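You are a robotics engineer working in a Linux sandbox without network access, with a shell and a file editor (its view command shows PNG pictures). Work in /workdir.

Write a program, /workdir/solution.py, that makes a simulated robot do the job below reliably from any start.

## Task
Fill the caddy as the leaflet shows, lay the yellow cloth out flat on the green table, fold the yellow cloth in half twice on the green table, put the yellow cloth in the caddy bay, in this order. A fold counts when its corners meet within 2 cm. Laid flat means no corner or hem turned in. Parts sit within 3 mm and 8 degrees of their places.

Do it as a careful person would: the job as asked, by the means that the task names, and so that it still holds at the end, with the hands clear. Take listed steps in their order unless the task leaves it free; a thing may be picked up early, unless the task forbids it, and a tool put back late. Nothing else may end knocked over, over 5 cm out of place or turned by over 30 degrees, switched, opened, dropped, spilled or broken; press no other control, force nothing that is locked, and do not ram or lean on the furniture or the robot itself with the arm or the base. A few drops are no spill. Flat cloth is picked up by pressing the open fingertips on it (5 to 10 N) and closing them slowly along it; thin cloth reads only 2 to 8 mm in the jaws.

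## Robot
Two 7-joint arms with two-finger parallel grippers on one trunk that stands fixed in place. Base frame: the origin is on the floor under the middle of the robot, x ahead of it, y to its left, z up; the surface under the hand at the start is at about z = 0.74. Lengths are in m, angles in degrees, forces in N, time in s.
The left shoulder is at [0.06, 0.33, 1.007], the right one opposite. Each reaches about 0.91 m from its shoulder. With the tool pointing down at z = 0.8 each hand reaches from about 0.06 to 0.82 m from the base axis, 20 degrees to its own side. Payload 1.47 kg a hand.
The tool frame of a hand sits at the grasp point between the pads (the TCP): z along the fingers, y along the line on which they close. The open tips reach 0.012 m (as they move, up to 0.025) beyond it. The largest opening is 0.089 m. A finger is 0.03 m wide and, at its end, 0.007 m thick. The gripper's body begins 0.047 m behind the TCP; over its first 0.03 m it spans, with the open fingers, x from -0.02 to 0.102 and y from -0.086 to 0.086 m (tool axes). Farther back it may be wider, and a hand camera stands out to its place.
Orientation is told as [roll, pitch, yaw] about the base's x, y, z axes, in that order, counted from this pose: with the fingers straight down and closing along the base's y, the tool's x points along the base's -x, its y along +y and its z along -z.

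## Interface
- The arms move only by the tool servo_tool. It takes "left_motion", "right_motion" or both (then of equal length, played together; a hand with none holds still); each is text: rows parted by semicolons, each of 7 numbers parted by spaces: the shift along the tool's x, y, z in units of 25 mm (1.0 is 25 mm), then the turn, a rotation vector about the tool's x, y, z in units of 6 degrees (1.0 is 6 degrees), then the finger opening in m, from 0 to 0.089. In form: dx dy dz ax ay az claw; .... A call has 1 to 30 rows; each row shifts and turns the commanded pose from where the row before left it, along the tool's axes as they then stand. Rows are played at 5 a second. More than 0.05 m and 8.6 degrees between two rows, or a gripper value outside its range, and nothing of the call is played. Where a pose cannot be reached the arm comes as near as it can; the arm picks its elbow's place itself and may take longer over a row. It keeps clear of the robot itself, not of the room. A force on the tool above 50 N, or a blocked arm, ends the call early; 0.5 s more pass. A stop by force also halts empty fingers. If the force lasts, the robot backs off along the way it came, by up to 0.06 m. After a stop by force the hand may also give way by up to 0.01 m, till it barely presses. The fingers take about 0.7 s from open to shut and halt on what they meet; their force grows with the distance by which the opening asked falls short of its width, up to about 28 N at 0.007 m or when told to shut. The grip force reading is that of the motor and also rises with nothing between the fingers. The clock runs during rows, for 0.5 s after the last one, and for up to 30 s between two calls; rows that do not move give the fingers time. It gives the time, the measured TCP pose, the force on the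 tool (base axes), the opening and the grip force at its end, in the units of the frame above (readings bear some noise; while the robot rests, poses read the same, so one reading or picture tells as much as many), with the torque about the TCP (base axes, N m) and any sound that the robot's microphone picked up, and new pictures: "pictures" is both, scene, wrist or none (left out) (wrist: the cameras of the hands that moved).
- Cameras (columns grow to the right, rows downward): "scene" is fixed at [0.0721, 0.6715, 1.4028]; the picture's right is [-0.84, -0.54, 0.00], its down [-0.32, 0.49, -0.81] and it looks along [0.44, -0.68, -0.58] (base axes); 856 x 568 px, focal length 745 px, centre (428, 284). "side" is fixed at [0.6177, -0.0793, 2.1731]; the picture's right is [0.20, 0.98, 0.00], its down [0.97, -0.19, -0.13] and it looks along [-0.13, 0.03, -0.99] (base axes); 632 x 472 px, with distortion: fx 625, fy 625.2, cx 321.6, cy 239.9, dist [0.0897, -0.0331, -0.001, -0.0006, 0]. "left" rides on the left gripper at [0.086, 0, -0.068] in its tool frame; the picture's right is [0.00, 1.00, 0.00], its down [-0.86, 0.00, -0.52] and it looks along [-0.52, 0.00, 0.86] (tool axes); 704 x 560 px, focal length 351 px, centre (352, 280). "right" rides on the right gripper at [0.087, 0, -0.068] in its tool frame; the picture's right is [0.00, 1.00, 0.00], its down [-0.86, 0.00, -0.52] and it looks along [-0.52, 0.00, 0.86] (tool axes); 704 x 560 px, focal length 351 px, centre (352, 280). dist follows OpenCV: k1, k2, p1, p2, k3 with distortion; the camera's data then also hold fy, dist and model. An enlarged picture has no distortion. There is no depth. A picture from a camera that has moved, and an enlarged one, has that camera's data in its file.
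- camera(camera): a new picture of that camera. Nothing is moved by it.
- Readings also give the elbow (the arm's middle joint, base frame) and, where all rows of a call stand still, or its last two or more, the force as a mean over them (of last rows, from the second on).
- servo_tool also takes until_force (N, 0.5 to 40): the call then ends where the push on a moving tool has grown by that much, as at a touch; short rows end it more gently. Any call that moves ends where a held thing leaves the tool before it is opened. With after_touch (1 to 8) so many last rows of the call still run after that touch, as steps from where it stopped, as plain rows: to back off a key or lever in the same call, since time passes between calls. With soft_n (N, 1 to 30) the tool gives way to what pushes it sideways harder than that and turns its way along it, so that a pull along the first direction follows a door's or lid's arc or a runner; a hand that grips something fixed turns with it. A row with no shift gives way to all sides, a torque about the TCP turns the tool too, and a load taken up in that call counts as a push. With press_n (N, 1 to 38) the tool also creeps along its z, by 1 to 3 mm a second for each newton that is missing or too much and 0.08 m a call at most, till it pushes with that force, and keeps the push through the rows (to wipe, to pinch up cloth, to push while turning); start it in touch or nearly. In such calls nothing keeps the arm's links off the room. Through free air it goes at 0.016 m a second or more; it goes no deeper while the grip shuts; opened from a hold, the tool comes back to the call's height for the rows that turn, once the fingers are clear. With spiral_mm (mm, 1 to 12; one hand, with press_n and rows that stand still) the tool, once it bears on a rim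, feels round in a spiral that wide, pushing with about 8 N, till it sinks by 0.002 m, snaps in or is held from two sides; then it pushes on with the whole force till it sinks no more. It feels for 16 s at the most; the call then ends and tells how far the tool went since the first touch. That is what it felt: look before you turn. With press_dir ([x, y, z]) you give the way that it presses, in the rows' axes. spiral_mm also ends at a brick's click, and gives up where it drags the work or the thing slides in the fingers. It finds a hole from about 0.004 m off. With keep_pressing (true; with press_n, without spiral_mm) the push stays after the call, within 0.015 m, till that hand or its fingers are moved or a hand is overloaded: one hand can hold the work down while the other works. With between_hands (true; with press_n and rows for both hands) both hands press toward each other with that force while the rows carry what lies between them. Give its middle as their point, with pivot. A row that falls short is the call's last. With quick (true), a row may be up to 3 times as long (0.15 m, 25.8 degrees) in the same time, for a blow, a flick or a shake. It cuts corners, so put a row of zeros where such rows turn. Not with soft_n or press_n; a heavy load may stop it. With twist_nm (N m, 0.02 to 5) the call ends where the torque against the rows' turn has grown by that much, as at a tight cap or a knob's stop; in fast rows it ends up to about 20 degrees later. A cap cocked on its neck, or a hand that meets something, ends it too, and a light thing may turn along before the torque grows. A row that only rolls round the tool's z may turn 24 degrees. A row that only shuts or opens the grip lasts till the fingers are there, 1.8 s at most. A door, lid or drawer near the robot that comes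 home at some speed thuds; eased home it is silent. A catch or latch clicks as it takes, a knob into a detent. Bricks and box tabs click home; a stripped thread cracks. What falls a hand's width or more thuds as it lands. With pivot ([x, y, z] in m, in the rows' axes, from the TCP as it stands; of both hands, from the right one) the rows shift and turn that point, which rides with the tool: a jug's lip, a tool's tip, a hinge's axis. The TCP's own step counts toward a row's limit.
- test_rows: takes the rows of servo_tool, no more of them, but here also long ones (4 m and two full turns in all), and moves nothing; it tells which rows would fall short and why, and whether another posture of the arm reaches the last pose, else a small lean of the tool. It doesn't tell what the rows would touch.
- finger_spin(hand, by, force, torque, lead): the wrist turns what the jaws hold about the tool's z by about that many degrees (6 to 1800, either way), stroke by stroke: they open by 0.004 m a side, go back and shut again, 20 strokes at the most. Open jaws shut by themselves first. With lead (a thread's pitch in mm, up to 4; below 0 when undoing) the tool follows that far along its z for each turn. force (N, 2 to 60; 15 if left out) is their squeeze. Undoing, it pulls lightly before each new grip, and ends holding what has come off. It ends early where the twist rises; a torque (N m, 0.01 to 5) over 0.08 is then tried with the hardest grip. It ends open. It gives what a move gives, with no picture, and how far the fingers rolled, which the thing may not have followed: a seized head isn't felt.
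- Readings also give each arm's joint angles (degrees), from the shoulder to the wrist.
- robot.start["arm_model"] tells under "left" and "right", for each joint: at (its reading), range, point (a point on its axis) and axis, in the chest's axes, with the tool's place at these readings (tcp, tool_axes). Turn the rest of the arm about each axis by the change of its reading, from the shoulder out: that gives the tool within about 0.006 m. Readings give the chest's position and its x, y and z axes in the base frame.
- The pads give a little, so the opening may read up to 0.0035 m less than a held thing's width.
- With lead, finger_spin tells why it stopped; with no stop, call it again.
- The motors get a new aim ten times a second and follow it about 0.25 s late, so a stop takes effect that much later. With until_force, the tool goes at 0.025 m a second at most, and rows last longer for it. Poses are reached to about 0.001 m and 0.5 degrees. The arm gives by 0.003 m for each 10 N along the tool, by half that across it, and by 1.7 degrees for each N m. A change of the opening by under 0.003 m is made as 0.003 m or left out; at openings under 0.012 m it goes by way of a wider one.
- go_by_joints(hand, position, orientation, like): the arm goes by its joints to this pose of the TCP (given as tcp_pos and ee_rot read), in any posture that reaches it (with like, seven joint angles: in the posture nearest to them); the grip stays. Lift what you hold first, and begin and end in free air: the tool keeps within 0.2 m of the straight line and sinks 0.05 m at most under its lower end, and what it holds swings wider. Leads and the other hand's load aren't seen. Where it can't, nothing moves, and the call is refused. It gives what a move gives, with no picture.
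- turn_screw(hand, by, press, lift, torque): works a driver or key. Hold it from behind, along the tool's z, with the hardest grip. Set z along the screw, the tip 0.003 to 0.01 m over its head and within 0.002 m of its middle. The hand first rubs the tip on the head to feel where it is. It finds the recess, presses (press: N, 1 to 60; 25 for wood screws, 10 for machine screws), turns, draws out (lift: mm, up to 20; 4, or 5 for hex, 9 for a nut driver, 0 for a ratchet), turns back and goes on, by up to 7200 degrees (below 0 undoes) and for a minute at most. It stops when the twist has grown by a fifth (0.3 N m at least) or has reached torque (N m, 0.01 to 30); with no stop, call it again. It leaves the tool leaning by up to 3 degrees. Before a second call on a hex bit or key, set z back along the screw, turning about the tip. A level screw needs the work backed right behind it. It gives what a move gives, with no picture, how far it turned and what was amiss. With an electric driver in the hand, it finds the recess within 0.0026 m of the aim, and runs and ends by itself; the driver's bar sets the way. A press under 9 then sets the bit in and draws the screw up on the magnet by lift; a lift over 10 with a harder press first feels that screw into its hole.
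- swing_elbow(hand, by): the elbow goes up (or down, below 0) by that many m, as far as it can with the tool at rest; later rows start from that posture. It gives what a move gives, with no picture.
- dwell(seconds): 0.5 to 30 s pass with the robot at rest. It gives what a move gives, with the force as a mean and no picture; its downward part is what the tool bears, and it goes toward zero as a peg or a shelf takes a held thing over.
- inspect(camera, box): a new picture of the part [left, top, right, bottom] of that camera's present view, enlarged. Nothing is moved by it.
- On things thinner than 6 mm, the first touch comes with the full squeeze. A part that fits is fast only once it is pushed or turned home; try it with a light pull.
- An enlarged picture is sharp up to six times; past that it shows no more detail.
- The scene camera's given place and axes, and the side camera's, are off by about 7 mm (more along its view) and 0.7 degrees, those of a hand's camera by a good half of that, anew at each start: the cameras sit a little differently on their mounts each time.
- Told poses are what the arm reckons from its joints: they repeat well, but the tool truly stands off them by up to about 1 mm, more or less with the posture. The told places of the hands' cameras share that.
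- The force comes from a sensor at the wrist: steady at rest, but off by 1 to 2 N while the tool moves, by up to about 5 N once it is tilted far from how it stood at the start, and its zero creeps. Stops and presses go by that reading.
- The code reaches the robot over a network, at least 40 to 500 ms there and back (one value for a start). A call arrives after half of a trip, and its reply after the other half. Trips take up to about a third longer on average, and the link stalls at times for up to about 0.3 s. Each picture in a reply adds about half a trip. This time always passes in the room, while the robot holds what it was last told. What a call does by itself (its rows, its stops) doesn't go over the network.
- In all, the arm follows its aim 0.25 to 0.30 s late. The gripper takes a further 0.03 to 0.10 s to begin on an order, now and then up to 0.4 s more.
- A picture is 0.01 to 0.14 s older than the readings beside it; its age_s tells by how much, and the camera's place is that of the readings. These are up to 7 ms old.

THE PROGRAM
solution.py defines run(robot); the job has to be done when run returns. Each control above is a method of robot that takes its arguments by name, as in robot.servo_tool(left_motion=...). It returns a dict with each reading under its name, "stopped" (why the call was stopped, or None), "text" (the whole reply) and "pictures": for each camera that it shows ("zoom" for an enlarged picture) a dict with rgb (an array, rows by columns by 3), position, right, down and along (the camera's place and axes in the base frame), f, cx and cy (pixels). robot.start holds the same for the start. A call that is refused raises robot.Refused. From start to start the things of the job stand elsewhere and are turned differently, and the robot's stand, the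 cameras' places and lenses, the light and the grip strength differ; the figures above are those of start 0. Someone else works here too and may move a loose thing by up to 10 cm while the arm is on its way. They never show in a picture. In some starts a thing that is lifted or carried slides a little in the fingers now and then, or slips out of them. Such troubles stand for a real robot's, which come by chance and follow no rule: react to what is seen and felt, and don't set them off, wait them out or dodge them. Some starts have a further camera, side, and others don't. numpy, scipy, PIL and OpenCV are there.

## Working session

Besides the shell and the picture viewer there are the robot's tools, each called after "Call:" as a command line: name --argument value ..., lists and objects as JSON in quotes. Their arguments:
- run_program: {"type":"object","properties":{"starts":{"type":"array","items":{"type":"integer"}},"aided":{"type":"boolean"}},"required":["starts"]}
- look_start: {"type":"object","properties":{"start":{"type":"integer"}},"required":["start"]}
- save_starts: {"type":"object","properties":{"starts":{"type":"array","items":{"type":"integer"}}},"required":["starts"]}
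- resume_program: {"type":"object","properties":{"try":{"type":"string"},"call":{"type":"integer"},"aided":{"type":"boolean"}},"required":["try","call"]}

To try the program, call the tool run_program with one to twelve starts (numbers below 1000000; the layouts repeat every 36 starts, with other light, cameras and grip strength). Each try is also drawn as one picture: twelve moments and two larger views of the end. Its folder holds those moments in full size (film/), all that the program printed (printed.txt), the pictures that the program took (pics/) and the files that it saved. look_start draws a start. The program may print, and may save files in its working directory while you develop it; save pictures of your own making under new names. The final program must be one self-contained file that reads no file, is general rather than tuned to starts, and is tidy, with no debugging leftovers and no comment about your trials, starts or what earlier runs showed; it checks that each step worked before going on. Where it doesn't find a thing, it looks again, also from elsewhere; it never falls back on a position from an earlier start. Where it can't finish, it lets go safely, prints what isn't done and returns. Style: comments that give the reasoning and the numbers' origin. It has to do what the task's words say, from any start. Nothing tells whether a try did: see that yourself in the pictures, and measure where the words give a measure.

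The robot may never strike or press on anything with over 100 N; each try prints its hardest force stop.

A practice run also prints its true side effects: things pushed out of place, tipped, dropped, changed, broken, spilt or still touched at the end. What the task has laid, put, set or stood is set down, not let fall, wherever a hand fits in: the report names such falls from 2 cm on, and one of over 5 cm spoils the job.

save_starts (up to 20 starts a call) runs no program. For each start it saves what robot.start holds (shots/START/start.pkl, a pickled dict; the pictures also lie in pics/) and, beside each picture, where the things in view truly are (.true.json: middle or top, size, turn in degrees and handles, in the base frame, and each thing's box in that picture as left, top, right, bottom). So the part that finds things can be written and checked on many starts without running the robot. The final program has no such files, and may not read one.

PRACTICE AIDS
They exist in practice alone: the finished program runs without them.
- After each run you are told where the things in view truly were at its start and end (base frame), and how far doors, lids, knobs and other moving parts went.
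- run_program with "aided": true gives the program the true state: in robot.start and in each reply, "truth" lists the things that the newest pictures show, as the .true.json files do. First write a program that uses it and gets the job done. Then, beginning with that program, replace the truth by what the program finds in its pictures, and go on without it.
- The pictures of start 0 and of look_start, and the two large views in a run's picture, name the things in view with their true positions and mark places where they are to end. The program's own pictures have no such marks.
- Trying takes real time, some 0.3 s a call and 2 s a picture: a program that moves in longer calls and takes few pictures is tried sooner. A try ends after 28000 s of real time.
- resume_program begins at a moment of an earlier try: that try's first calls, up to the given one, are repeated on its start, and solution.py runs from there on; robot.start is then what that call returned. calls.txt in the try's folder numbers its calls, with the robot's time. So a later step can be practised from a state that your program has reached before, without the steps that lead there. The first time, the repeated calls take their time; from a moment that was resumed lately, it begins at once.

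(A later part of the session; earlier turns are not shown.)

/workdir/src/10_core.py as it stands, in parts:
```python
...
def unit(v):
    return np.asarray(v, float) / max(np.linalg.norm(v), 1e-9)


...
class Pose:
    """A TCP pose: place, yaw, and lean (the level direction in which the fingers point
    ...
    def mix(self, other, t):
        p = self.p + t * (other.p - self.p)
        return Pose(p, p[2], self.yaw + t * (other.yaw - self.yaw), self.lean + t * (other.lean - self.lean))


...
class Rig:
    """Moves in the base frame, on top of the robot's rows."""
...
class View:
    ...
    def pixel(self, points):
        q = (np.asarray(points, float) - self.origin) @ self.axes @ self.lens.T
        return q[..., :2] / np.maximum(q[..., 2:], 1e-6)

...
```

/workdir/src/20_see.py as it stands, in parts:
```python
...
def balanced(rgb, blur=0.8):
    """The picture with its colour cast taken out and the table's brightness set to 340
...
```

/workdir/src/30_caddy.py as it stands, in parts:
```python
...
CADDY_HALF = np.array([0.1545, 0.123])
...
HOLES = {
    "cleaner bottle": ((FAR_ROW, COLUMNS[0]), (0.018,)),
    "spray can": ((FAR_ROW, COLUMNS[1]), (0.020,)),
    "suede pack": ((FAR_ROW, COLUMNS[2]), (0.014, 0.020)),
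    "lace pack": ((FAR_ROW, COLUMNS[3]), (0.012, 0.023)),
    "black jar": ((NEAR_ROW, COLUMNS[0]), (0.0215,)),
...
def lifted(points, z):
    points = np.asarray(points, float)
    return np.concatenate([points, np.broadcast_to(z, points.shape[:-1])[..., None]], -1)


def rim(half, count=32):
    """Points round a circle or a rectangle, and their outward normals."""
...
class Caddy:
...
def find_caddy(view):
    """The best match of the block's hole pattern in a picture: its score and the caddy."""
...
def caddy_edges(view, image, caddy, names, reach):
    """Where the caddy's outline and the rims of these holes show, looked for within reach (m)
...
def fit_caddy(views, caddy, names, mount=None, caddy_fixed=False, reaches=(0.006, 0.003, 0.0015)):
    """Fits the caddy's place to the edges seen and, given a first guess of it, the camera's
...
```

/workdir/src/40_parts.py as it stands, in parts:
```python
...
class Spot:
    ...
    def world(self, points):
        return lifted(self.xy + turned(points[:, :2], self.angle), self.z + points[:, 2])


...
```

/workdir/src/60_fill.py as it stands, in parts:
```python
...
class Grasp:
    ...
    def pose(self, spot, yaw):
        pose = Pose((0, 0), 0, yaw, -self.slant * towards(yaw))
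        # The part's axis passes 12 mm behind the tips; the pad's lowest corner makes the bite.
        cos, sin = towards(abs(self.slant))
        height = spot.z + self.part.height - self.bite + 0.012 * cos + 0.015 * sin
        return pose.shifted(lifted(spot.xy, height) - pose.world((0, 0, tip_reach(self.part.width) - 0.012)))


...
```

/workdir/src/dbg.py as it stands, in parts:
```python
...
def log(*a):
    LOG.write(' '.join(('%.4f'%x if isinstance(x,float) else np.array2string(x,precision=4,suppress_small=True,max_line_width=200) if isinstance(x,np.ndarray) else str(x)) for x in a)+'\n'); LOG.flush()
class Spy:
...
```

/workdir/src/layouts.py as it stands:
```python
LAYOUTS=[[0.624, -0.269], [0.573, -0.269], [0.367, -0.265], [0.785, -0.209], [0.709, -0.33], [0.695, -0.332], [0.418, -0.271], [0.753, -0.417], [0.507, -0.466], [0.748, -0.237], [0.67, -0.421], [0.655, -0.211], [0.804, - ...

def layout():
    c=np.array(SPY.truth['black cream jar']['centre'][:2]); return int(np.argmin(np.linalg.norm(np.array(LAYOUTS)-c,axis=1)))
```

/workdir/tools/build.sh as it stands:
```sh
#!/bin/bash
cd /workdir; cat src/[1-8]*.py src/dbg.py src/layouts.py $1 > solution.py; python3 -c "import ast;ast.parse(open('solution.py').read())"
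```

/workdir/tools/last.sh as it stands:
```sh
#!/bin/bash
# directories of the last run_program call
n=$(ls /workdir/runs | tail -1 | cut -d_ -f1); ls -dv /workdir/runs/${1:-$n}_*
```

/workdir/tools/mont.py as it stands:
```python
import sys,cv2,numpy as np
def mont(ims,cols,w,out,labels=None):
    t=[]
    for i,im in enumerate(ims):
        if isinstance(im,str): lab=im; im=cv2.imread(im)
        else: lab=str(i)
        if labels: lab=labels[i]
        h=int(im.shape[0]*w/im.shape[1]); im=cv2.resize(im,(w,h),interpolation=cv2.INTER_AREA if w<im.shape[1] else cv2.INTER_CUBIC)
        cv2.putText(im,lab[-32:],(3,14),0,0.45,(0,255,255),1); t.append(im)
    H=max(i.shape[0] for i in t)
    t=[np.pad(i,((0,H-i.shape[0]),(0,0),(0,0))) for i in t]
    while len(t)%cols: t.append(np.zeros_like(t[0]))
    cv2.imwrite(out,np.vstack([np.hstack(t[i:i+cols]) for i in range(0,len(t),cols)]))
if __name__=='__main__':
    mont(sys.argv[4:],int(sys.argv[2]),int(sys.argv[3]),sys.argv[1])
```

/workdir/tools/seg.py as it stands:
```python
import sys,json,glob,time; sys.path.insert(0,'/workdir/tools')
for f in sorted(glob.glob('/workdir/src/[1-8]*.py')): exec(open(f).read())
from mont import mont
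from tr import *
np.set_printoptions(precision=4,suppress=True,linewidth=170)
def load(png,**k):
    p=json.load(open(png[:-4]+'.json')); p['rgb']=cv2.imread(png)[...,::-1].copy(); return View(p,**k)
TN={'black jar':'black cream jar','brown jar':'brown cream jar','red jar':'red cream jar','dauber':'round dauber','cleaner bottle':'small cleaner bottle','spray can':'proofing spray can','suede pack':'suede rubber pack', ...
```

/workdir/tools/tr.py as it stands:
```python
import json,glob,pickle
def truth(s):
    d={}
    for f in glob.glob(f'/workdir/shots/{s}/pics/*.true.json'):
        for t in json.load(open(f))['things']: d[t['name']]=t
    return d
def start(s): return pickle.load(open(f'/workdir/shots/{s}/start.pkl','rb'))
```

```bash
cd /workdir; for d in $(tools/last.sh); do echo $d; grep -v '^  #' $d/log.txt | cut -c1-260; done
```

```text
/workdir/runs/009_start1
CAL right [0.4311 0.0979] -5.2132 0.7766 [ 0.0029 -0.0025 -0.0123 -0.0034 -0.0459  0.0718] 439.6788
/workdir/runs/009_start31
CAL right [ 0.6303 -0.0585] -0.1717 0.7657 [ 0.0001 -0.0032 -0.0048  0.0036 -0.0034  0.0042] 434.0180
EDGES [-0.2043 -0.4995] (array([0.84279255, 0.00238333]), -7.5)
   see suede pack
   see lace pack
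   see red jar 0.7:(-2.2,3.1)
   see black jar 0.5:(4.6,4.0) inf:(483.9,-169.6)
   see spray can 0.2:(0.3,1.6)
   see brown jar 0.3:(-2.3,7.1) 7.7:(-179.0,162.0)
   see cleaner bottle 0.4:(-2.2,1.0) 4.0:(-28.5,-2.2)
   see dauber
TRUE caddy {'name': 'wooden caddy', 'centre': [0.63, -0.06, 0.758], 'size': [0.246, 0.309, 0.036], 'yaw': -90.0, 'tilt': 0, 'foot_top_z': [0.74, 0.776]}
   see suede pack
   see lace pack 1.2:(-6.4,1.6,-1.1)
   see red jar 1.1:(0.3,2.8)
   see black jar 1.0:(7.4,4.6) inf:(40.1,1.3)
   see spray can 0.9:(1.7,2.2) inf:(30.9,1.6)
   see brown jar 0.3:(0.2,7.7) 7.4:(41.4,100.9)
   see cleaner bottle 0.1:(0.3,1.5)
   see dauber
   see suede pack 0.5:(3.3,1.9,-0.7)
   see lace pack
   see red jar 0.7:(-4.7,3.7)
   see black jar 0.3:(2.6,3.5) inf:(27.1,-1.1)
   see spray can inf:(-24.6,1.5)
   see brown jar 0.3:(-4.5,7.5) 7.3:(-185.2,160.3)
   see cleaner bottle
   see dauber 5.8:(20.1,-55.4)
   see suede pack
   see lace pack
   see red jar 1.0:(4.2,1.7)
   see black jar inf:(229.4,-91.8) inf:(269.6,-20.4)
   see spray can
   see brown jar 0.4:(5.4,7.0) 5.0:(51.9,91.9)
   see cleaner bottle
   see dauber
   see suede pack
   see lace pack 1.6:(-8.5,5.0,-0.7)
   see red jar 0.6:(-0.7,9.0)
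   see black jar 0.6:(9.0,9.3) 6.9:(49.9,29.5)
   see spray can 0.4:(3.5,6.1) 2.4:(34.5,33.7)
   see brown jar 0.4:(0.5,13.5) inf:(60.6,107.2)
   see cleaner bottle 0.1:(0.1,5.7) 3.1:(6.4,35.1)
   see dauber
   see suede pack
   see lace pack
   see red jar
   see black jar
   see spray can
   see brown jar 0.2:(-4.1,3.7)
   see cleaner bottle
   see dauber
   see suede pack
   see lace pack 2.0:(-9.6,9.4,-1.5)
   see red jar 0.7:(-3.5,12.7) inf:(-113.5,-132.9)
   see black jar 7.4:(397.2,112.9) inf:(-41.0,340.5)
   see spray can 0.2:(-0.4,10.7) 5.6:(9.6,85.7)
   see brown jar 0.5:(-2.6,17.5) 6.9:(297.3,-52.0)
   see cleaner bottle 0.2:(-2.8,11.0) 1.4:(-15.5,70.5)
   see dauber 3.3:(-0.3,14.0)
   see suede pack 6.6:(-6.4,34.4,-50.2)
   see lace pack 4.2:(-13.7,9.2,-14.3) inf:(19.5,59.6,-56.0)
   see red jar 1.6:(-8.7,19.1)
   see black jar 2.1:(1.0,24.3) 3.4:(195.4,-8.8)
   see spray can 2.6:(-4.2,20.5) 9.1:(-10.9,69.7)
   see brown jar 4.6:(-205.9,214.8) 5.1:(99.6,64.3)
   see cleaner bottle 2.5:(-11.6,17.1)
   see dauber 0.8:(0.2,13.2)
PLAN cleaner bottle 0.0121 0.0580 20 -80.0000 -150.1717
   see cleaner bottle 0.3:(-0.4,2.6)
   see cleaner bottle 0.2:(-1.5,6.8) 3.9:(-2.9,31.4)
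CADDY [ 0.6314 -0.057 ] -0.1518 0.7665 47.8002
INHAND off[3.8 3.1 0.5] tilt0 yaw-98.0
PUT cleaner bottle [ 0. -0.  0.] short 0.0403 [0.05, -0.09, -0.01] off[4.  3.9 0.1] tilt0 yaw-98.0
SPIRAL cleaner bottle short 0.0143 [0.0058 0.0011 0.0143] off[4.2 3.5 0.1] tilt1 yaw-98.0 clock: 72.6
left_tcp_pos: [0.5249, 0.3685, 1.0797]
left_ee_rot: [0.1, 0.2, 89.8]
left_contact_force: [-0.2, -0.1, -0.2]
left_mean force: [-0.16, -0.07, -0.04]
left_torque: [0.02, -0.02, 0.01]
left_grip_width: 0.0887
left_grasp_force: 0.1
left_joint angles: [19.7, -2.5, -23.9, 101.0, -0.9, 81.4, -94.
DONE cleaner bottle {'name': 'small cleaner bottle', 'centre': [0.755, 0.031, 0.806], 'size': [0.034, 0.034, 0.112], 'yaw': -99.0, 'tilt': 0, 'foot_top_z': [0.75, 0.862]}
PLAN spray can 0.0129 0.0420 20 -150.0000 -140.1717
   see spray can 0.5:(0.3,1.9)
   see spray can 0.7:(3.5,4.2) inf:(28.5,11.1)
CADDY [ 0.6317 -0.0571] -0.4845 0.7667 33.3017
INHAND off[ 1.7  4.6 -1.5] tilt1 yaw95.0
PUT spray can [-0.002  -0.0022  0.    ] short 0.0394 [0.07, -0.13, 0.01] off[ 2.9  4.5 -0.8] tilt1 yaw95.0
SPIRAL spray can short 0.0386 [ 0.0029 -0.0099  0.0386] off[ 3.   2.8 -1.6] tilt2 yaw95.0 clock: 106.3
left_tcp_pos: [0.5248, 0.3684, 1.0796]
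left_ee_rot: [0.1, 0.2, 89.8]
left_contact_force: [-0.2, -0.2, -0.1]
left_mean force: [-0.24, -0.13, -0.1]
left_torque: [0.03, -0.03, 0.0]
left_grip_width: 0.0887
left_grasp_force: 0.0
left_joint angles: [19.7, -2.5, -23.9, 101.0, -0.9, 81.4, -94.2
DONE spray can {'name': 'proofing spray can', 'centre': [0.828, -0.017, 0.761], 'size': [0.038, 0.038, 0.122], 'yaw': 168.0, 'tilt': 93, 'foot_top_z': [0.733, 0.789]}
PLAN suede pack 0.0074 0.0200 40 -196.7198 -90.1717
   see suede pack 0.7:(1.4,0.2,-0.7)
   see suede pack 0.4:(6.2,-0.6,-1.0)
TROUBLE suede pack the hand fell short
   see suede pack
   see lace pack
   see red jar 0.7:(-2.6,2.4)
   see black jar 0.4:(3.9,2.4) inf:(30.2,-3.3)
   see brown jar 0.3:(-2.6,6.1) inf:(25.0,85.0)
   see dauber 0.7:(3.4,-0.3)
   see suede pack
   see lace pack
   see red jar
   see black jar 2.7:(14.6,-8.5) inf:(-47.4,36.7)
   see brown jar 0.2:(-2.5,3.0) inf:(-236.8,139.6)
   see dauber
TROUBLE suede pack not found
   see suede pack
   see lace pack
   see red jar 0.7:(-2.6,2.6)
   see black jar 2.7:(7.8,1.5) inf:(-1.3,109.2)
   see brown jar 0.3:(-2.7,6.2) inf:(24.3,84.7)
   see dauber 0.7:(3.4,-0.3)
   see suede pack
   see lace pack
   see red jar inf:(-301.3,75.3)
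   see black jar 3.5:(9.7,-4.9) inf:(31.8,-18.5)
   see brown jar 0.2:(-2.6,2.9)
   see dauber
TROUBLE suede pack not found
   see suede pack
   see lace pack
   see red jar 0.8:(-2.7,2.5)
   see black jar 0.3:(3.7,2.7) inf:(30.7,-3.4)
   see brown jar 0.4:(-3.0,6.3) inf:(24.7,86.8)
   see dauber 0.7:(3.2,-0.1)
TROUBLE suede pack not found
PLAN lace pack 0.0041 0.0340 40 -183.0882 -90.1717
TROUBLE lace pack the hand fell short
PLAN lace pack 0.0041 0.0340 40 -183.0882 -90.1717
TROUBLE lace pack the hand fell short
PLAN lace pack 0.0041 0.0340 40 -183.0882 -90.1717
TROUBLE lace pack the hand fell short
PLAN lace pack 0.0042 0.0340 40 -183.0882 -90.1717
TROUBLE lace pack the hand fell short
PLAN black jar 0.0136 0.0220 10 -120.0000 -160.1717
   see black jar 0.8:(2.1,0.4)
   see black jar 1.3:(4.1,4.6) 6.2:(-51.2,101.6)
TROUBLE black jar the part is not where it was
   see suede pack
   see lace pack
   see red jar 0.8:(-2.2,2.4)
   see black jar 0.4:(4.3,2.6) 8.3:(-56.6,111.8)
   see brown jar 0.3:(-2.5,6.1) inf:(25.1,85.7)
   see dauber 0.7:(3.6,-0.3)
PLAN black jar 0.0136 0.0220 10 -120.0000 -160.1717
   see black jar 0.8:(1.6,0.7)
   see black jar 1.4:(4.1,4.3) 6.0:(-51.1,101.6)
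TROUBLE black jar the part is not where it was
   see suede pack
   see lace pack
   see red jar 0.8:(-2.2,2.2)
   see black jar 0.3:(4.3,2.2) 8.2:(-59.3,112.4)
   see brown jar 0.4:(-2.4,5.9) inf:(25.8,85.6)
   see dauber 0.7:(3.7,-0.5)
PLAN black jar 0.0136 0.0220 10 -120.0000 -160.1717
   see black jar 0.9:(1.6,0.5)
   see black jar 1.4:(4.1,4.2) 5.8:(-51.7,101.8)
TROUBLE black jar the part is not where it was
   see suede pack
   see lace pack
   see red jar 0.8:(-2.3,2.2)
   see black jar 0.4:(4.1,2.3) 7.3:(-54.8,137.5)
   see brown jar 0.4:(-2.4,5.7) inf:(25.5,85.9)
   see dauber 0.7:(3.5,-0.5)
PLAN black jar 0.0136 0.0220 10 -120.0000 -160.1717
   see black jar 0.8:(1.3,0.5)
   see black jar 1.4:(4.4,4.3) 5.9:(-50.5,101.7)
TROUBLE black jar the part is not where it was
PLAN brown jar 0.0138 0.0220 10 -120.0000 -140.1717
   see brown jar 0.3:(1.3,1.9) 11.3:(-153.0,-80.6)
TROUBLE brown jar the hand fell short
PLAN brown jar 0.0138 0.0220 10 -120.0000 -140.1717
   see brown jar 0.3:(1.1,2.1) 14.7:(-151.5,-76.6)
TROUBLE brown jar the hand fell short
PLAN brown jar 0.0138 0.0220 10 -120.0000 -140.1717
   see brown jar 0.3:(0.9,2.1) 9.9:(-143.2,-74.6)
TROUBLE brown jar the hand fell short
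PLAN brown jar 0.0138 0.0220 10 -120.0000 -140.1717
   see brown jar 0.3:(0.9,2.2) 9.9:(-142.2,-74.4)
TROUBLE brown jar the hand fell short
PLAN red jar 0.0148 0.0220 0 -120.0000 -100.1717
TROUBLE red jar the hand fell short
PLAN red jar 0.0148 0.0220 0 -120.0000 -100.1717
TROUBLE red jar the hand fell short
PLAN red jar 0.0148 0.0220 0 -120.0000 -100.1717
TROUBLE red jar the hand fell short
PLAN red jar 0.0148 0.0220 0 -120.0000 -100.1717
TROUBLE red jar the hand fell short
PLAN dauber 0.0150 0.0300 0 -120.0000 -120.1717
   see dauber 0.1:(0.5,0.9)
   see dauber 0.2:(2.0,4.3)
TROUBLE dauber the hand fell short
   see suede pack
   see lace pack
   see red jar 0.9:(-2.5,2.2)
   see black jar 0.4:(4.0,2.4) 3.4:(-52.5,127.5)
   see brown jar 0.4:(-2.6,6.1) inf:(-241.1,218.9)
   see dauber
   see suede pack
   see lace pack
   see red jar
   see black jar 3.1:(16.4,-9.6) inf:(175.6,-111.5)
   see brown jar 0.2:(-2.2,2.6)
   see dauber
TROUBLE dauber not found
   see suede pack
   see lace pack
   see red jar 0.9:(-2.0,2.3)
   see black jar 0.4:(4.2,2.5) 3.1:(-52.4,126.3)
   see brown jar 0.4:(-2.3,5.9) inf:(-241.5,221.7)
   see dauber
   see suede pack
   see lace pack
   see red jar
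   see black jar 3.4:(10.7,-5.6) inf:(33.5,-20.2)
   see brown jar 0.2:(-2.1,2.7)
   see dauber
TROUBLE dauber not found
   see suede pack
   see lace pack
   see red jar 0.8:(-2.2,2.4)
   see black jar 0.4:(4.1,2.5) inf:(31.5,-4.9)
   see brown jar 0.4:(-2.5,6.1) inf:(-242.5,215.9)
   see dauber
   see suede pack
   see lace pack
   see red jar
   see black jar 2.9:(16.5,-9.4) inf:(-43.5,33.1)
   see brown jar 0.2:(-2.1,3.0)
   see dauber
TROUBLE dauber not found
```

```bash
cd /workdir && grep '^  #' runs/009_start1/log.txt | cut -c1-200; grep -B2 'fell short' runs/009_start31/log.txt | grep '^  #' | cut -c1-420 | awk 'NR<=4 || NR==11 || NR==12|| NR==19|| NR==20'; python3 tools/mont.py v/a.png 3 560 $(ls runs/009_start1/pics/*right.png | tail -3) $(ls runs/009_start31/pics/*right.png | sed -n 3,5p)
```

```text
  #1 0.0 camera camera=scene
  #2 0.0 camera camera=left
  #3 0.0 camera camera=right
  #4 3.8 servo_  l n12 p[0.3305, 0.5078, 1.0794] r[-0.1, 0.1, 90.1] F[-0.1, -0.3, 0.2] w0.0887 g0 j7=-103 e[-0.07  0.39  1.27]
  #5 6.0 servo_  r n7 p[0.5281, 0.0837, 0.999] r[-0.1, 0.1, -17.4] F[0.6, -0.5, -0.3] w0.0887 g0 j7=-123 e[ 0.2  -0.19  1.23]
  #6 6.0 camera camera=right
  #7 9.3 servo_  r n12 p[0.5092, 0.0643, 0.9417] r[0.0, 0.3, -107.6] F[0.6, -0.5, -0.1] w0.0887 g0 j7=-38 e[ 0.17 -0.19  1.25]
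  #8 9.3 camera camera=right
  #9 12.4 servo_  r n12 p[0.4969, 0.0986, 0.9704] r[0.1, 0.2, 162.6] F[0.5, -0.3, -0.2] w0.0887 g0 j7=50 e[ 0.15 -0.15  1.23]
  #10 12.4 camera camera=right
  #11 15.8 servo_  r n9 p[0.3694, -0.093, 1.0027] r[0.1, 0.4, 163.1] F[0.5, -0.4, -0.1] w0.0887 g0 j7=65 e[ 0.07 -0.4   1.3 ] STOP stopped in row 8 (right hand): the arm was blocked (forearm on someth
  #68 121.2 servo_  r n2 p[0.4743, -0.3022, 0.8584] r[0.2, 40.1, 163.3] F[-0.6, -0.5, -1.5] w0.0260 g28 j7=26 e[ 0.06 -0.22  1.28]
  #69 125.7 servo_  r n19 p[0.6955, -0.1412, 0.8593] r[-0.3, 40.1, -113.1] F[-1.0, -0.8, -0.9] w0.0260 g28 j7=96 e[ 0.36 -0.31  1.04] right hand out of reach, approached as far as the arm can: row 15 (row 15: the arm is stretched; short by 0.016 m and 5.0 degrees)
  #104 171.5 servo_  r n14 p[0.5909, -0.209, 0.9975] r[2.7, 3.4, -115.6] F[0.0, -0.2, -0.1] w0.0887 g0 j7=121 e[ 0.32 -0.27  1.13] right hand out of reach, approached as far as the arm can: row 1 (row 1: joint 6 at its end (1 is at the shoulder); short by 0.011 m and 3.0 degrees)
  #107 175.0 servo_  r n14 p[0.5926, -0.2114, 0.9991] r[2.9, 3.8, -116.6] F[0.2, 0.0, -0.1] w0.0887 g0 j7=122 e[ 0.33 -0.27  1.13] right hand out of reach, approached as far as the arm can: row 1 (row 1: joint 6 at its end (1 is at the shoulder); short by 0.014 m and 4.0 degrees)
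  #169 240.6 servo_  r n2 p[0.6521, -0.4831, 0.8697] r[11.5, 9.4, -118.9] F[0.1, 0.1, 0.0] w0.0887 g0 j7=75 e[ 0.35 -0.36  1.07] right hand out of reach, approached as far as the arm can: row 1 (row 1: joint 1 at its end (1 is at the shoulder); short by 0.031 m and 7.0 degrees)
  #172 244.6 servo_  r n2 p[0.6514, -0.4807, 0.8782] r[11.7, 9.5, -118.4] F[0.0, -0.1, -0.1] w0.0887 g0 j7=75 e[ 0.35 -0.36  1.07] right hand out of reach, approached as far as the arm can: row 1 (row 1: joint 1 at its end (1 is at the shoulder); short by 0.029 m and 7.0 degrees)
```

View /workdir/v/a.png

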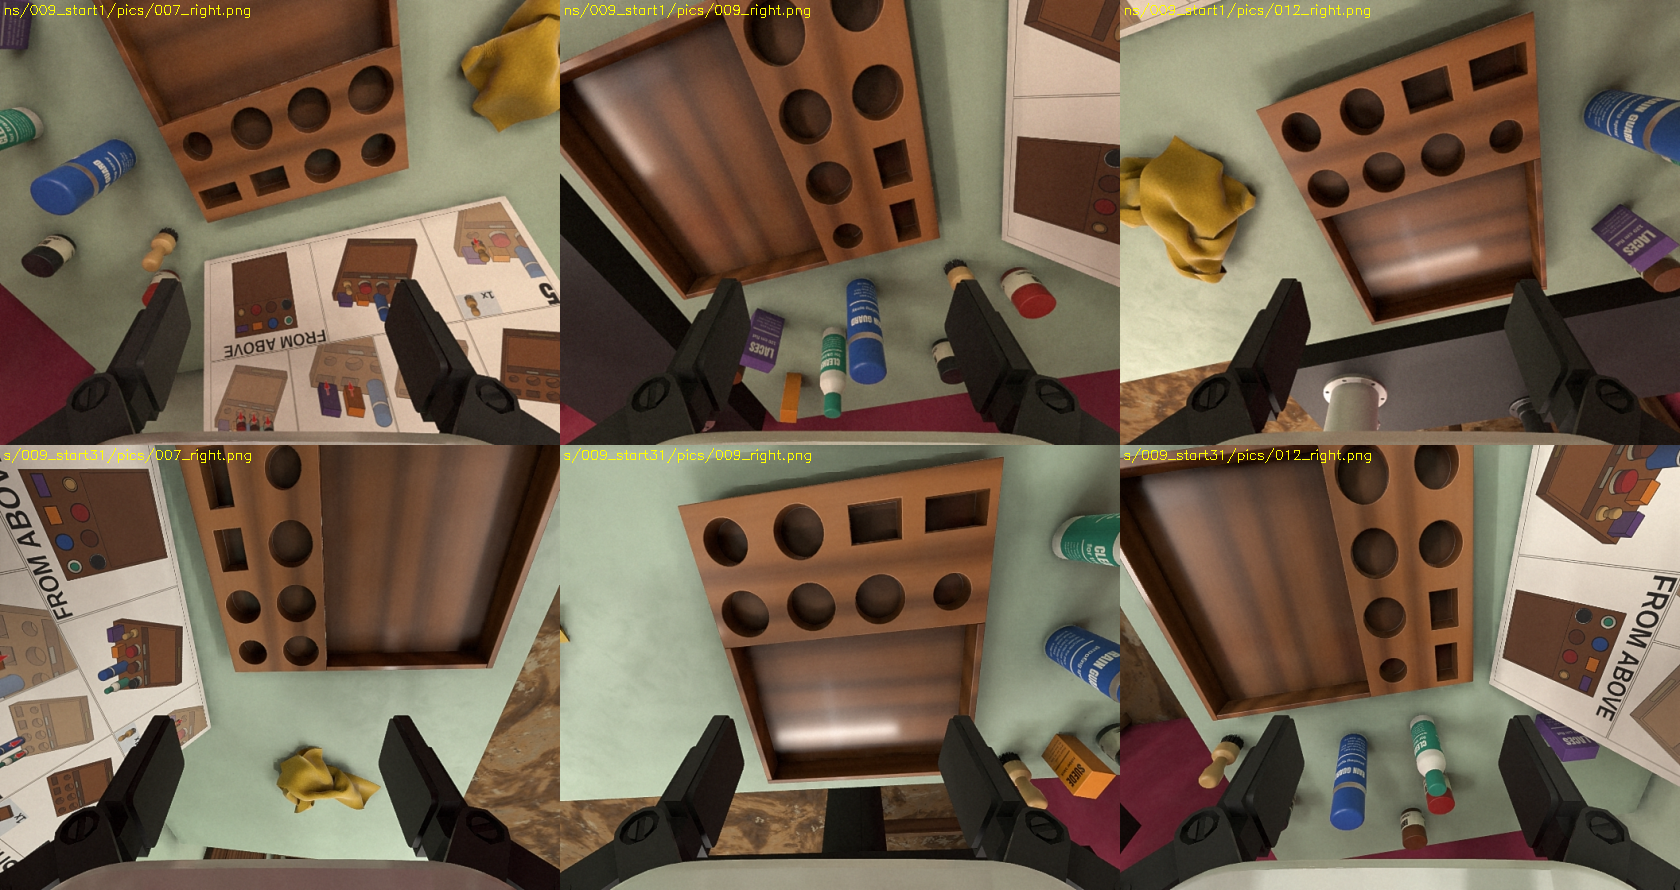

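```bash
cd /workdir && cat > /tmp/k.py <<'EOF'
exec(open('/workdir/tools/seg.py').read())
class R:
    def __init__(s,st): s.start=st
for s in (0,1,2,3,4,5,31):
    st=start(s); rig=Rig(R(st))
    for h in ('left','right'):
        p=st['pictures'][h]; ps=rig.pose(h)
        print(s,h,(np.array(p['position'])-ps.p)@ps.axes,np.array(p['along'])@ps.axes,np.array(p['right'])@ps.axes,p['f'],p['cx'],p['cy'],p.get('dist'),p['rgb'].shape)
def fk(m,chest,q):
    Rm=np.eye(3); t=np.zeros(3); pts=[];axs=[]
    for a,pt,d in zip(m['axis'],m['point'],np.radians(np.array(q)-m['at'])):
        a=unit(a); pt=np.array(pt); pts.append(Rm@pt+t); axs.append(Rm@a); r=cv2.Rodrigues(a*d)[0]
        t=t+Rm@(pt-r@pt); Rm=Rm@r
    return Rm@np.array(m['tcp'])+t+chest,Rm@np.array(m['tool_axes']).T,np.array(pts)+chest,np.array(axs)
def step(m,chest,q,pose):
    for i in range(4):
        p,A,pts,ax=fk(m,chest,q); e=np.r_[pose.p-p,0.3*cv2.Rodrigues(pose.axes@A.T)[0].ravel()]
        J=np.vstack([np.cross(ax,p-pts).T,0.3*ax.T]); q=q+np.degrees(J.T@np.linalg.solve(J@J.T+1e-5*np.eye(6),e))
    return q
st=start(1); m=st['arm_model']['right']; chest=np.array(st['chest position']); q=np.array(m['at']); cur=Rig(R(st)).pose('right')
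print(fk(m,chest,np.zeros(7))[2],fk(m,chest,np.zeros(7))[0],fk(m,chest,np.zeros(7))[3])
for P in [Pose((0.5281,0.0837),0.999,-17.4),Pose((0.5092,0.0643),0.9417,-107.6),Pose((0.4969,0.0986),0.9704,-197.4),Pose((0.3694,-0.093),1.0027,-197)]:
    for t in np.linspace(0,1,30): q=step(m,chest,q,cur.mix(P,t))
    cur=P; print(q.round(0),fk(m,chest,q)[2][3].round(2))
EOF
python3 /tmp/k.py; head -c 600 runs/009_start1/calls.txt
```

```text
0 left [ 0.0867 -0.0007 -0.0682] [-0.5177  0.0012  0.8556] [ 0.001   1.     -0.0008] 350.7 352.0 280.0 None (560, 704, 3)
0 right [ 0.0864  0.0001 -0.0676] [-0.517  0.001  0.856] [-0.      1.     -0.0013] 350.7 352.0 280.0 None (560, 704, 3)
1 left [ 0.0873 -0.0001 -0.0685] [-0.5167 -0.0008  0.8562] [-0.0021  1.     -0.0003] 350.7 352.0 280.0 None (560, 704, 3)
1 right [ 0.086  -0.0002 -0.0665] [-0.5167 -0.0008  0.8563] [-0.0023  1.     -0.0003] 350.7 352.0 280.0 None (560, 704, 3)
2 left [ 0.0862  0.0005 -0.0681] [-0.5161  0.0006  0.8565] [ 0.0003  1.     -0.0006] 350.7 352.0 280.0 None (560, 704, 3)
2 right [ 0.0871  0.0001 -0.0676] [-0.5161  0.0001  0.8565] [0.0005 1.     0.0002] 350.7 352.0 280.0 None (560, 704, 3)
3 left [ 0.087  -0.0003 -0.0683] [-0.5178  0.0003  0.8555] [0.0018 1.     0.0008] 350.7 352.0 280.0 None (560, 704, 3)
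3 right [ 0.0855 -0.0003 -0.0659] [-0.5176 -0.0008  0.8556] [0.0007 1.     0.0013] 350.7 352.0 280.0 None (560, 704, 3)
4 left [ 0.0869  0.0005 -0.0683] [-0.5171 -0.0005  0.856 ] [-0.0001  1.      0.0006] 350.7 352.0 280.0 None (560, 704, 3)
4 right [ 0.0867 -0.0002 -0.0674] [-0.5174 -0.0004  0.8558] [-0.0002  1.      0.0004] 350.7 352.0 280.0 None (560, 704, 3)
5 left [ 0.0864 -0.0003 -0.0681] [-0.5173 -0.0003  0.8558] [-0.0016  1.     -0.0007] 350.7 352.0 280.0 None (560, 704, 3)
5 right [ 0.0864  0.0001 -0.0676] [-0.5171  0.      0.8559] [-0.002   1.     -0.0012] 350.7 352.0 280.0 None (560, 704, 3)
31 left [ 0.0869 -0.     -0.0682] [-0.5162 -0.0007  0.8565] [-0.0009  1.      0.0002] 350.7 352.0 280.0 None (560, 704, 3)
31 right [ 0.0851 -0.0002 -0.0658] [-0.5164  0.      0.8563] [-0.0008  1.     -0.0005] 350.7 352.0 280.0 None (560, 704, 3)
[[ 0.06   -0.33    1.0072]
 [ 0.06   -0.33    1.0072]
 [ 0.06   -0.33    1.3002]
 [ 0.1125 -0.33    1.3002]
 [ 0.035  -0.33    1.6427]
 [ 0.035  -0.33    1.6427]
 [-0.041  -0.33    1.7397]] [-0.041  -0.33    1.8895] [[ 0.      0.      1.    ]
 [ 0.0001  1.      0.    ]
 [-0.0001  0.      1.    ]
 [-0.      1.     -0.    ]
 [ 0.     -0.      1.    ]
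 [ 0.0001  1.     -0.    ]
 [ 0.0001  0.0001  1.    ]]
[  48.   32.  -10.   69.    5.   80. -124.] [ 0.2  -0.19  1.23]
[ 60.  28. -24.  86.  12.  68. -38.] [ 0.17 -0.18  1.24]
[ 71.  33. -38.  77.  21.  76.  50.] [ 0.15 -0.15  1.23]
[ 82. -22. -39. 128. -15.  70.  67.] [ 0.08 -0.41  1.29]
1 0.1 s camera
2 0.2 s camera
3 0.4 s camera
4 3.8 s servo_tool
5 6.0 s servo_tool
6 6.2 s camera
7 9.3 s servo_tool
8 9.4 s camera
9 12.4 s servo_tool
10 12.5 s camera
11 15.8 s servo_tool
```

```bash
cd /workdir && cat > /tmp/c.py <<'EOF'
exec(open('/workdir/tools/seg.py').read())
ims=[]
for d,C in (('009_start1',(0.43,0.09)),('009_start31',(0.63,-0.06))):
    vs=[load(f'runs/{d}/pics/{n}_right.png') for n in ('007','009','012')]
    print(d,[(round(s,2),c.xy,c.angle) for s,c in map(find_caddy,vs)])
    for c0 in (find_caddy(vs[0])[1],Caddy(C,0)):
        c,m,s=fit_caddy(vs,c0,list(HOLES),np.zeros(6),reaches=(0.009,0.006,0.003,0.0015)); print(c.xy,c.angle,c.top,m,s)
    for v in vs:
        im=v.rgb[...,::-1].copy(); P,N,F,r=caddy_edges(v,balanced(v.rgb,0.7),c,list(HOLES),0.0015)
        for f in F: cv2.circle(im,tuple(np.rint(f).astype(int)),1,(0,255,0),-1)
        for f in v.pixel(lifted(c.world(np.vstack([rim(CADDY_HALF,96)[0]])),c.top)): cv2.circle(im,tuple(np.rint(f).astype(int)),1,(255,0,255),-1)
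        ims.append(im[:400])
mont(ims,3,620,'v/a.png')
EOF
python3 /tmp/c.py; cat runs/009_start1/pics/009_right.json | tr -d ' \n'
```

```text
009_start1 [(0.91, array([0.435, 0.092]), 0.0), (0.82, array([0.431, 0.086]), 0.0), (0.9, array([0.423, 0.088]), 0.0)]
[0.4311 0.0979] -5.213221471115013 0.7766333741741975 [ 0.0029 -0.0025 -0.0123 -0.0034 -0.0459  0.0718] 439.67876833473196
[0.4311 0.0979] -5.22342848449345 0.7766302798707263 [ 0.003  -0.0025 -0.0123 -0.0034 -0.046   0.0719] 439.67876833473196
009_start31 [(0.8, array([ 0.627, -0.058]), 0.0), (0.83, array([ 0.623, -0.058]), 0.0), (0.81, array([ 0.627, -0.06 ]), 0.0)]
[ 0.6303 -0.0585] -0.17165540252130965 0.7657485926945373 [ 0.0001 -0.0032 -0.0048  0.0036 -0.0034  0.0042] 434.01798491456225
[ 0.6303 -0.0585] -0.15392216383712565 0.7654528374768974 [-0.     -0.0033 -0.0045  0.0035 -0.0031  0.004 ] 434.0132083052988
{"position":[0.5349,0.146,1.0088],"right":[0.9531,-0.3028,-0.0011],"down":[-0.2594,-0.8182,0.513],"along":[-0.1562,-0.4886,-0.8584],"f":350.7,"cx":352.0,"cy":280.0,"age_s":0.096}
```

View /workdir/v/a.png

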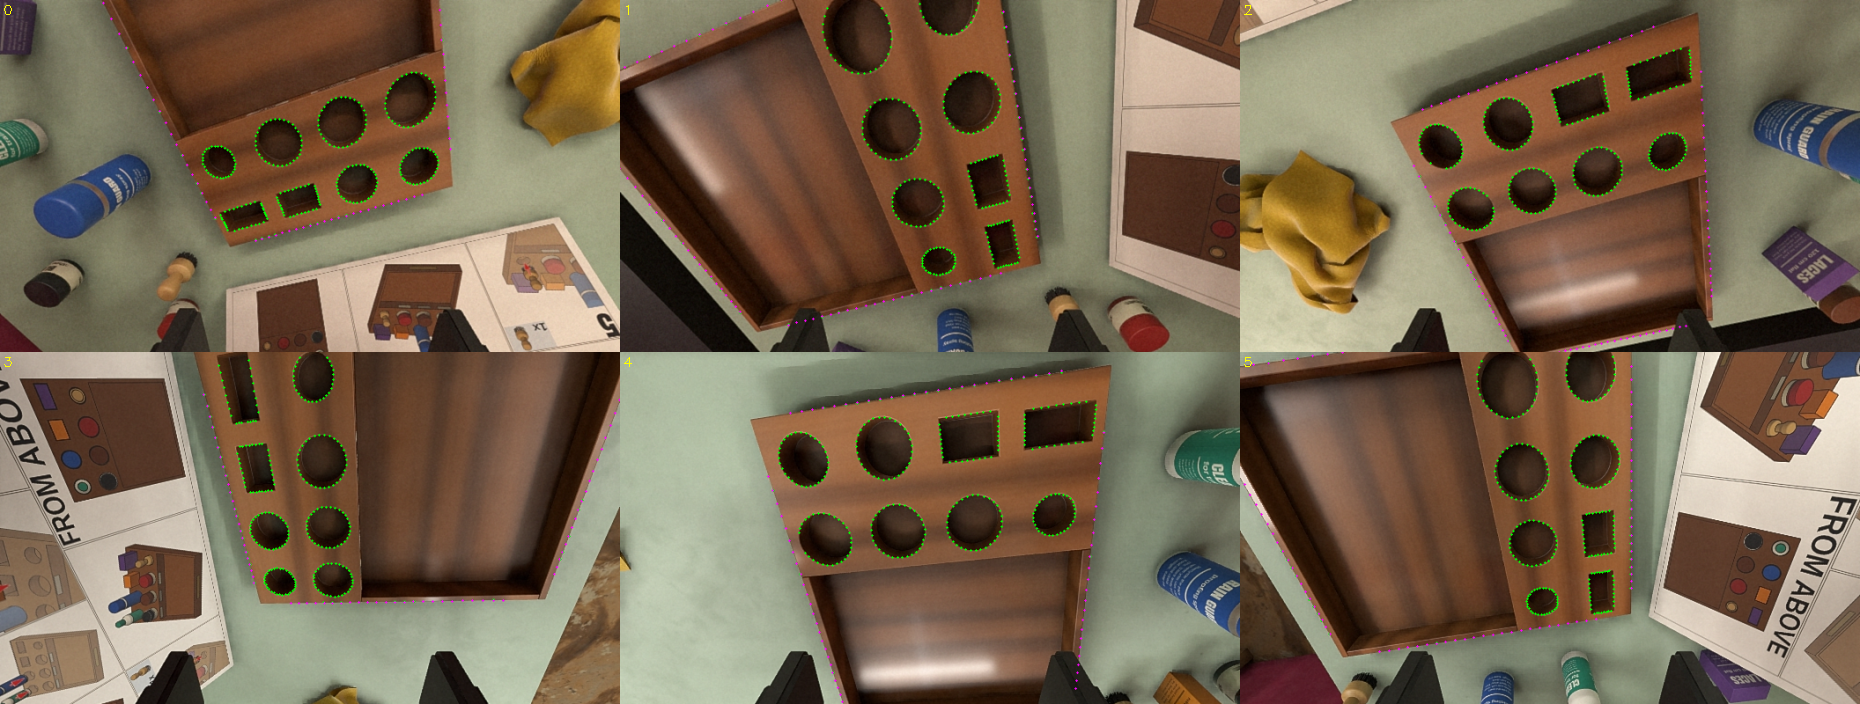

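```bash
cd /workdir && grep '^  #' runs/009_start31/log.txt | grep servo | sed -n '12,42p' | sed 's/F\[[^]]*\]//; s/servo_//' | cut -c1-150
```

```text
  #25 33.7   r n10 p[0.6537, -0.0806, 1.0206] r[4.4, 2.4, -96.8]  w0.0887 g0 j7=-41 e[ 0.29 -0.33  1.2 ]
  #27 36.7   r n6 p[0.5584, 0.1139, 1.02] r[3.2, 3.5, -96.8]  w0.0887 g0 j7=-25 e[ 0.28 -0.22  1.17]
  #29 40.2   r n12 p[0.7299, -0.3212, 0.9511] r[0.2, 0.3, -79.8]  w0.0887 g0 j7=-82 e[ 0.31 -0.4   1.14]
  #31 42.7   r n4 p[0.7211, -0.2664, 0.9192] r[-0.3, 19.8, -80.2]  w0.0887 g0 j7=-82 e[ 0.32 -0.43  1.12]
  #33 44.6   r n2 p[0.72, -0.2622, 0.888] r[0.3, 20.1, -79.9]  w0.0456 g0 j7=-82 e[ 0.32 -0.44  1.11]
  #34 48.3  until_force=5 r n14 p[0.7206, -0.2621, 0.8217] r[-0.2, 19.8, -80.1]  w0.0456 g0 j7=-81 e[ 0.32 -0.44  1.09]
  #35 49.5   r n1 p[0.7206, -0.2619, 0.8219] r[-0.1, 19.8, -80.1]  w0.0335 g28 j7=-81 e[ 0.32 -0.44  1.09]
  #36 50.8   r n2 p[0.7204, -0.2619, 0.8718] r[-0.2, 19.8, -80.1]  w0.0335 g28 j7=-81 e[ 0.32 -0.44  1.11]
  #37 54.9   r n17 p[0.7503, 0.0311, 0.8691] r[-0.3, 20.0, -150.1]  w0.0335 g28 j7=13 e[ 0.33 -0.25  1.1 ]
  #39 56.0   r n1 p[0.7503, 0.0317, 0.8594] r[0.3, 20.2, -150.3]  w0.0335 g27 j7=14 e[ 0.33 -0.25  1.09]
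  #40 57.5  until_force=4 r n13 p[0.7514, 0.0309, 0.8577] r[-0.3, 20.0, -150.5]  w0.0335 g27 j7=14 e[ 0.33 -0.25  1.09] STOP stopped in row 4 (right h
  #41 72.6  press_n=8 spiral_mm=5 press_dir=[-0.34202014332566877, 0.004920196575086937, 0.9396797397119677] r n3 p[0.7566, 0.0325, 0.8317] r[-0.5, 20
  #42 73.9   r n2 p[0.7566, 0.0325, 0.8316] r[-0.5, 20.3, -150.8]  w0.0425 g0 j7=13 e[ 0.34 -0.25  1.08]
  #43 75.6   r n5 p[0.756, 0.0327, 0.9293] r[-0.5, 20.3, -150.8]  w0.0425 g0 j7=9 e[ 0.33 -0.23  1.1 ]
  #45 79.4   r n10 p[0.564, -0.3052, 0.9646] r[0.1, -0.1, -150.0]  w0.0887 g0 j7=-17 e[ 0.15 -0.38  1.28]
  #47 82.0   r n4 p[0.6174, -0.2789, 0.9285] r[-0.1, 19.8, -150.0]  w0.0887 g0 j7=-19 e[ 0.16 -0.4   1.28]
  #49 83.3   r n2 p[0.6206, -0.2753, 0.8972] r[-0.2, 20.4, -150.0]  w0.0499 g0 j7=-16 e[ 0.18 -0.41  1.27]
  #50 86.3  until_force=5 r n11 p[0.6209, -0.2763, 0.8465] r[-0.1, 19.8, -150.0]  w0.0499 g0 j7=-12 e[ 0.2  -0.42  1.25]
  #51 87.4   r n1 p[0.6209, -0.2763, 0.8468] r[-0.1, 19.9, -150.0]  w0.0381 g28 j7=-12 e[ 0.2  -0.42  1.25]
  #52 88.6   r n2 p[0.6209, -0.2761, 0.8974] r[-0.1, 19.8, -150.0]  w0.0381 g28 j7=-15 e[ 0.18 -0.41  1.27]
  #53 90.9   r n8 p[0.7517, -0.0309, 0.8917] r[0.5, 20.2, -140.2]  w0.0381 g28 j7=-4 e[ 0.32 -0.3   1.14]
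  #55 92.0   r n1 p[0.749, -0.0329, 0.8855] r[-0.1, 19.7, -139.9]  w0.0381 g28 j7=-4 e[ 0.32 -0.3   1.14]
  #56 93.6  until_force=4 r n13 p[0.7499, -0.033, 0.8824] r[0.1, 20.3, -140.3]  w0.0381 g28 j7=-3 e[ 0.33 -0.3   1.14] STOP stopped in row 5 (right ha
  #57 106.3  press_n=8 spiral_mm=5 press_dir=[-0.34693565157325595, -0.0016369241616402848, 0.9378875061257237] r n3 p[0.752, -0.0427, 0.8816] r[0.2, 
  #58 108.5   r n2 p[0.752, -0.0428, 0.8817] r[0.2, 20.7, -140.5]  w0.0459 g0 j7=-4 e[ 0.32 -0.31  1.14]
  #59 110.0   r n4 p[0.7501, -0.042, 0.9558] r[0.1, 20.2, -140.5]  w0.0459 g0 j7=-6 e[ 0.31 -0.3   1.16]
  #61 113.1   r n10 p[0.4123, -0.2824, 0.9031] r[-0.1, -0.3, 163.3]  w0.0883 g0 j7=12 e[ 0.02 -0.27  1.3 ]
  #63 115.2   r n6 p[0.4698, -0.3014, 0.8678] r[-0.1, 39.9, 162.9]  w0.0883 g0 j7=27 e[ 0.04 -0.22  1.28]
  #65 116.8   r n2 p[0.4748, -0.3022, 0.837] r[0.3, 40.2, 163.4]  w0.0375 g0 j7=30 e[ 0.09 -0.21  1.28]
  #66 118.8  until_force=5 r n6 p[0.4751, -0.3022, 0.8082] r[-0.1, 39.8, 163.1]  w0.0375 g0 j7=37 e[ 0.12 -0.2   1.27]
  #67 120.1   r n1 p[0.4751, -0.3022, 0.8083] r[-0.2, 39.8, 163.0]  w0.0260 g28 j7=36 e[ 0.12 -0.2   1.27]
```

```bash
cd /workdir && cat > exp2.py <<'EOF'

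def run(robot):
    global SPY
    SPY=robot=Spy(robot); rig=Rig(robot)
    robot.go_by_joints(hand='left',position=[0.35,0.45,1.05],orientation=[0,0,90],like=[20,-10,0,100,0,80,-100])
    r=robot.go_by_joints(hand='right',position=[0.6,0.0,0.95],orientation=[0,0,-90],like=[30,30,0,70,0,80,-60]); log(r['right_joint angles'],r['text'][-200:])
    robot.dwell(seconds=1)
    def rows(*rs,**k):
        r=robot.servo_tool(right_motion=';'.join('%g %g %g %g %g %g 0.05'%(*(np.array(x[:3])/25),*(np.array(x[3:])/6)) for x in rs),**k); log(rs[0],len(rs),r['right_joint angles'])
    Z=[0]*6
    rows(Z);rows([0,0,10,0,0,0]);rows(Z);rows([0,0,-10,0,0,0]);rows(*[[0,0,5,0,0,0]]*10)
    for i in range(4): rows([0.5,0,0,0,0,0])
    for i in range(4): rows([0,0.5,0,0,0,0])
    for i in range(4): rows([0,0,0,0.2,0,0])
    rows(*[[0,0,-5,0,0,0]]*10)
    rows(*[[0,0,5,0,0,0]]*10,until_force=4)
    rows([0,0,-40,0,0,0],[0,0,-40,0,0,0]); rows(Z,Z)
    r=robot.go_by_joints(hand='right',position=[0.4,-0.35,0.95],orientation=[0,20,100],like=[0,0,0,120,0,80,80]); log(r['right_joint angles'])
    rows(Z)
    r=robot.go_by_joints(hand='right',position=[0.42,-0.33,0.95],orientation=[0,0,100],like=[0,0,0,120,0,80,80]); log(r['right_joint angles'])
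    r=robot.go_by_joints(hand='right',position=[0.42,-0.33,0.95],orientation=[0,0,100],like=[-30,0,30,120,0,80,80]); log(r['right_joint angles'])
    r=robot.swing_elbow(hand='right',by=0.1); log(r['right_joint angles'])
EOF
tools/build.sh exp2.py
```

```text
(no output)
```

Call:
run_program --starts '[0]'

```text
start 0: the program ran to its end; ended at 43 s after 29 calls; force stops 0; side effects: none; picture: runs/010_start0/film.png
truly, at the start (base frame, m): black cream jar middle [0.624, -0.269, 0.765], turned 148.0 degrees; brown cream jar middle [0.366, -0.242, 0.765], turned 126.0 degrees; red cream jar middle [0.53, -0.237, 0.765], turned -140.0 degrees; round dauber middle [0.543, -0.324, 0.775], turned -176.0 degrees; small cleaner bottle middle [0.306, -0.398, 0.796], turned -63.0 degrees; proofing spray can middle [0.452, -0.28, 0.801], turned -170.0 degrees; suede rubber pack middle [0.471, -0.421, 0.77], turned 37.0 degrees; lace pack middle [0.381, -0.323, 0.776], turned -64.0 degrees; yellow cloth middle [0.435, 0.275, 0.761], its own corners [[0.502, 0.338, 0.75], [0.496, 0.23, 0.741], [0.489, 0.199, 0.741], [0.344, 0.357, 0.741]], 23% lying open; green table top [0.62, 0.08, 0.74], turned -90.0 degrees; caddy bay top [0.422, -0.06, 0.746], turned -90.0 degrees; wooden caddy middle [0.48, -0.06, 0.758], turned -90.0 degrees
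truly, at the end (base frame, m): black cream jar middle [0.624, -0.269, 0.765], turned 148.0 degrees; brown cream jar middle [0.366, -0.242, 0.765], turned 126.0 degrees; red cream jar middle [0.53, -0.237, 0.765], turned -140.0 degrees; round dauber middle [0.543, -0.324, 0.775], turned -176.0 degrees; small cleaner bottle middle [0.306, -0.398, 0.796], turned -63.0 degrees; proofing spray can middle [0.452, -0.28, 0.801], turned -170.0 degrees; suede rubber pack middle [0.471, -0.421, 0.77], turned 37.0 degrees; lace pack middle [0.381, -0.323, 0.776], turned -64.0 degrees; yellow cloth middle [0.435, 0.275, 0.761], its own corners [[0.502, 0.338, 0.75], [0.496, 0.23, 0.741], [0.489, 0.199, 0.741], [0.344, 0.357, 0.741]], 23% lying open; green table top [0.62, 0.08, 0.74], turned -90.0 degrees; caddy bay top [0.422, -0.06, 0.746], turned -90.0 degrees; wooden caddy middle [0.48, -0.06, 0.758], turned -90.0 degrees
```

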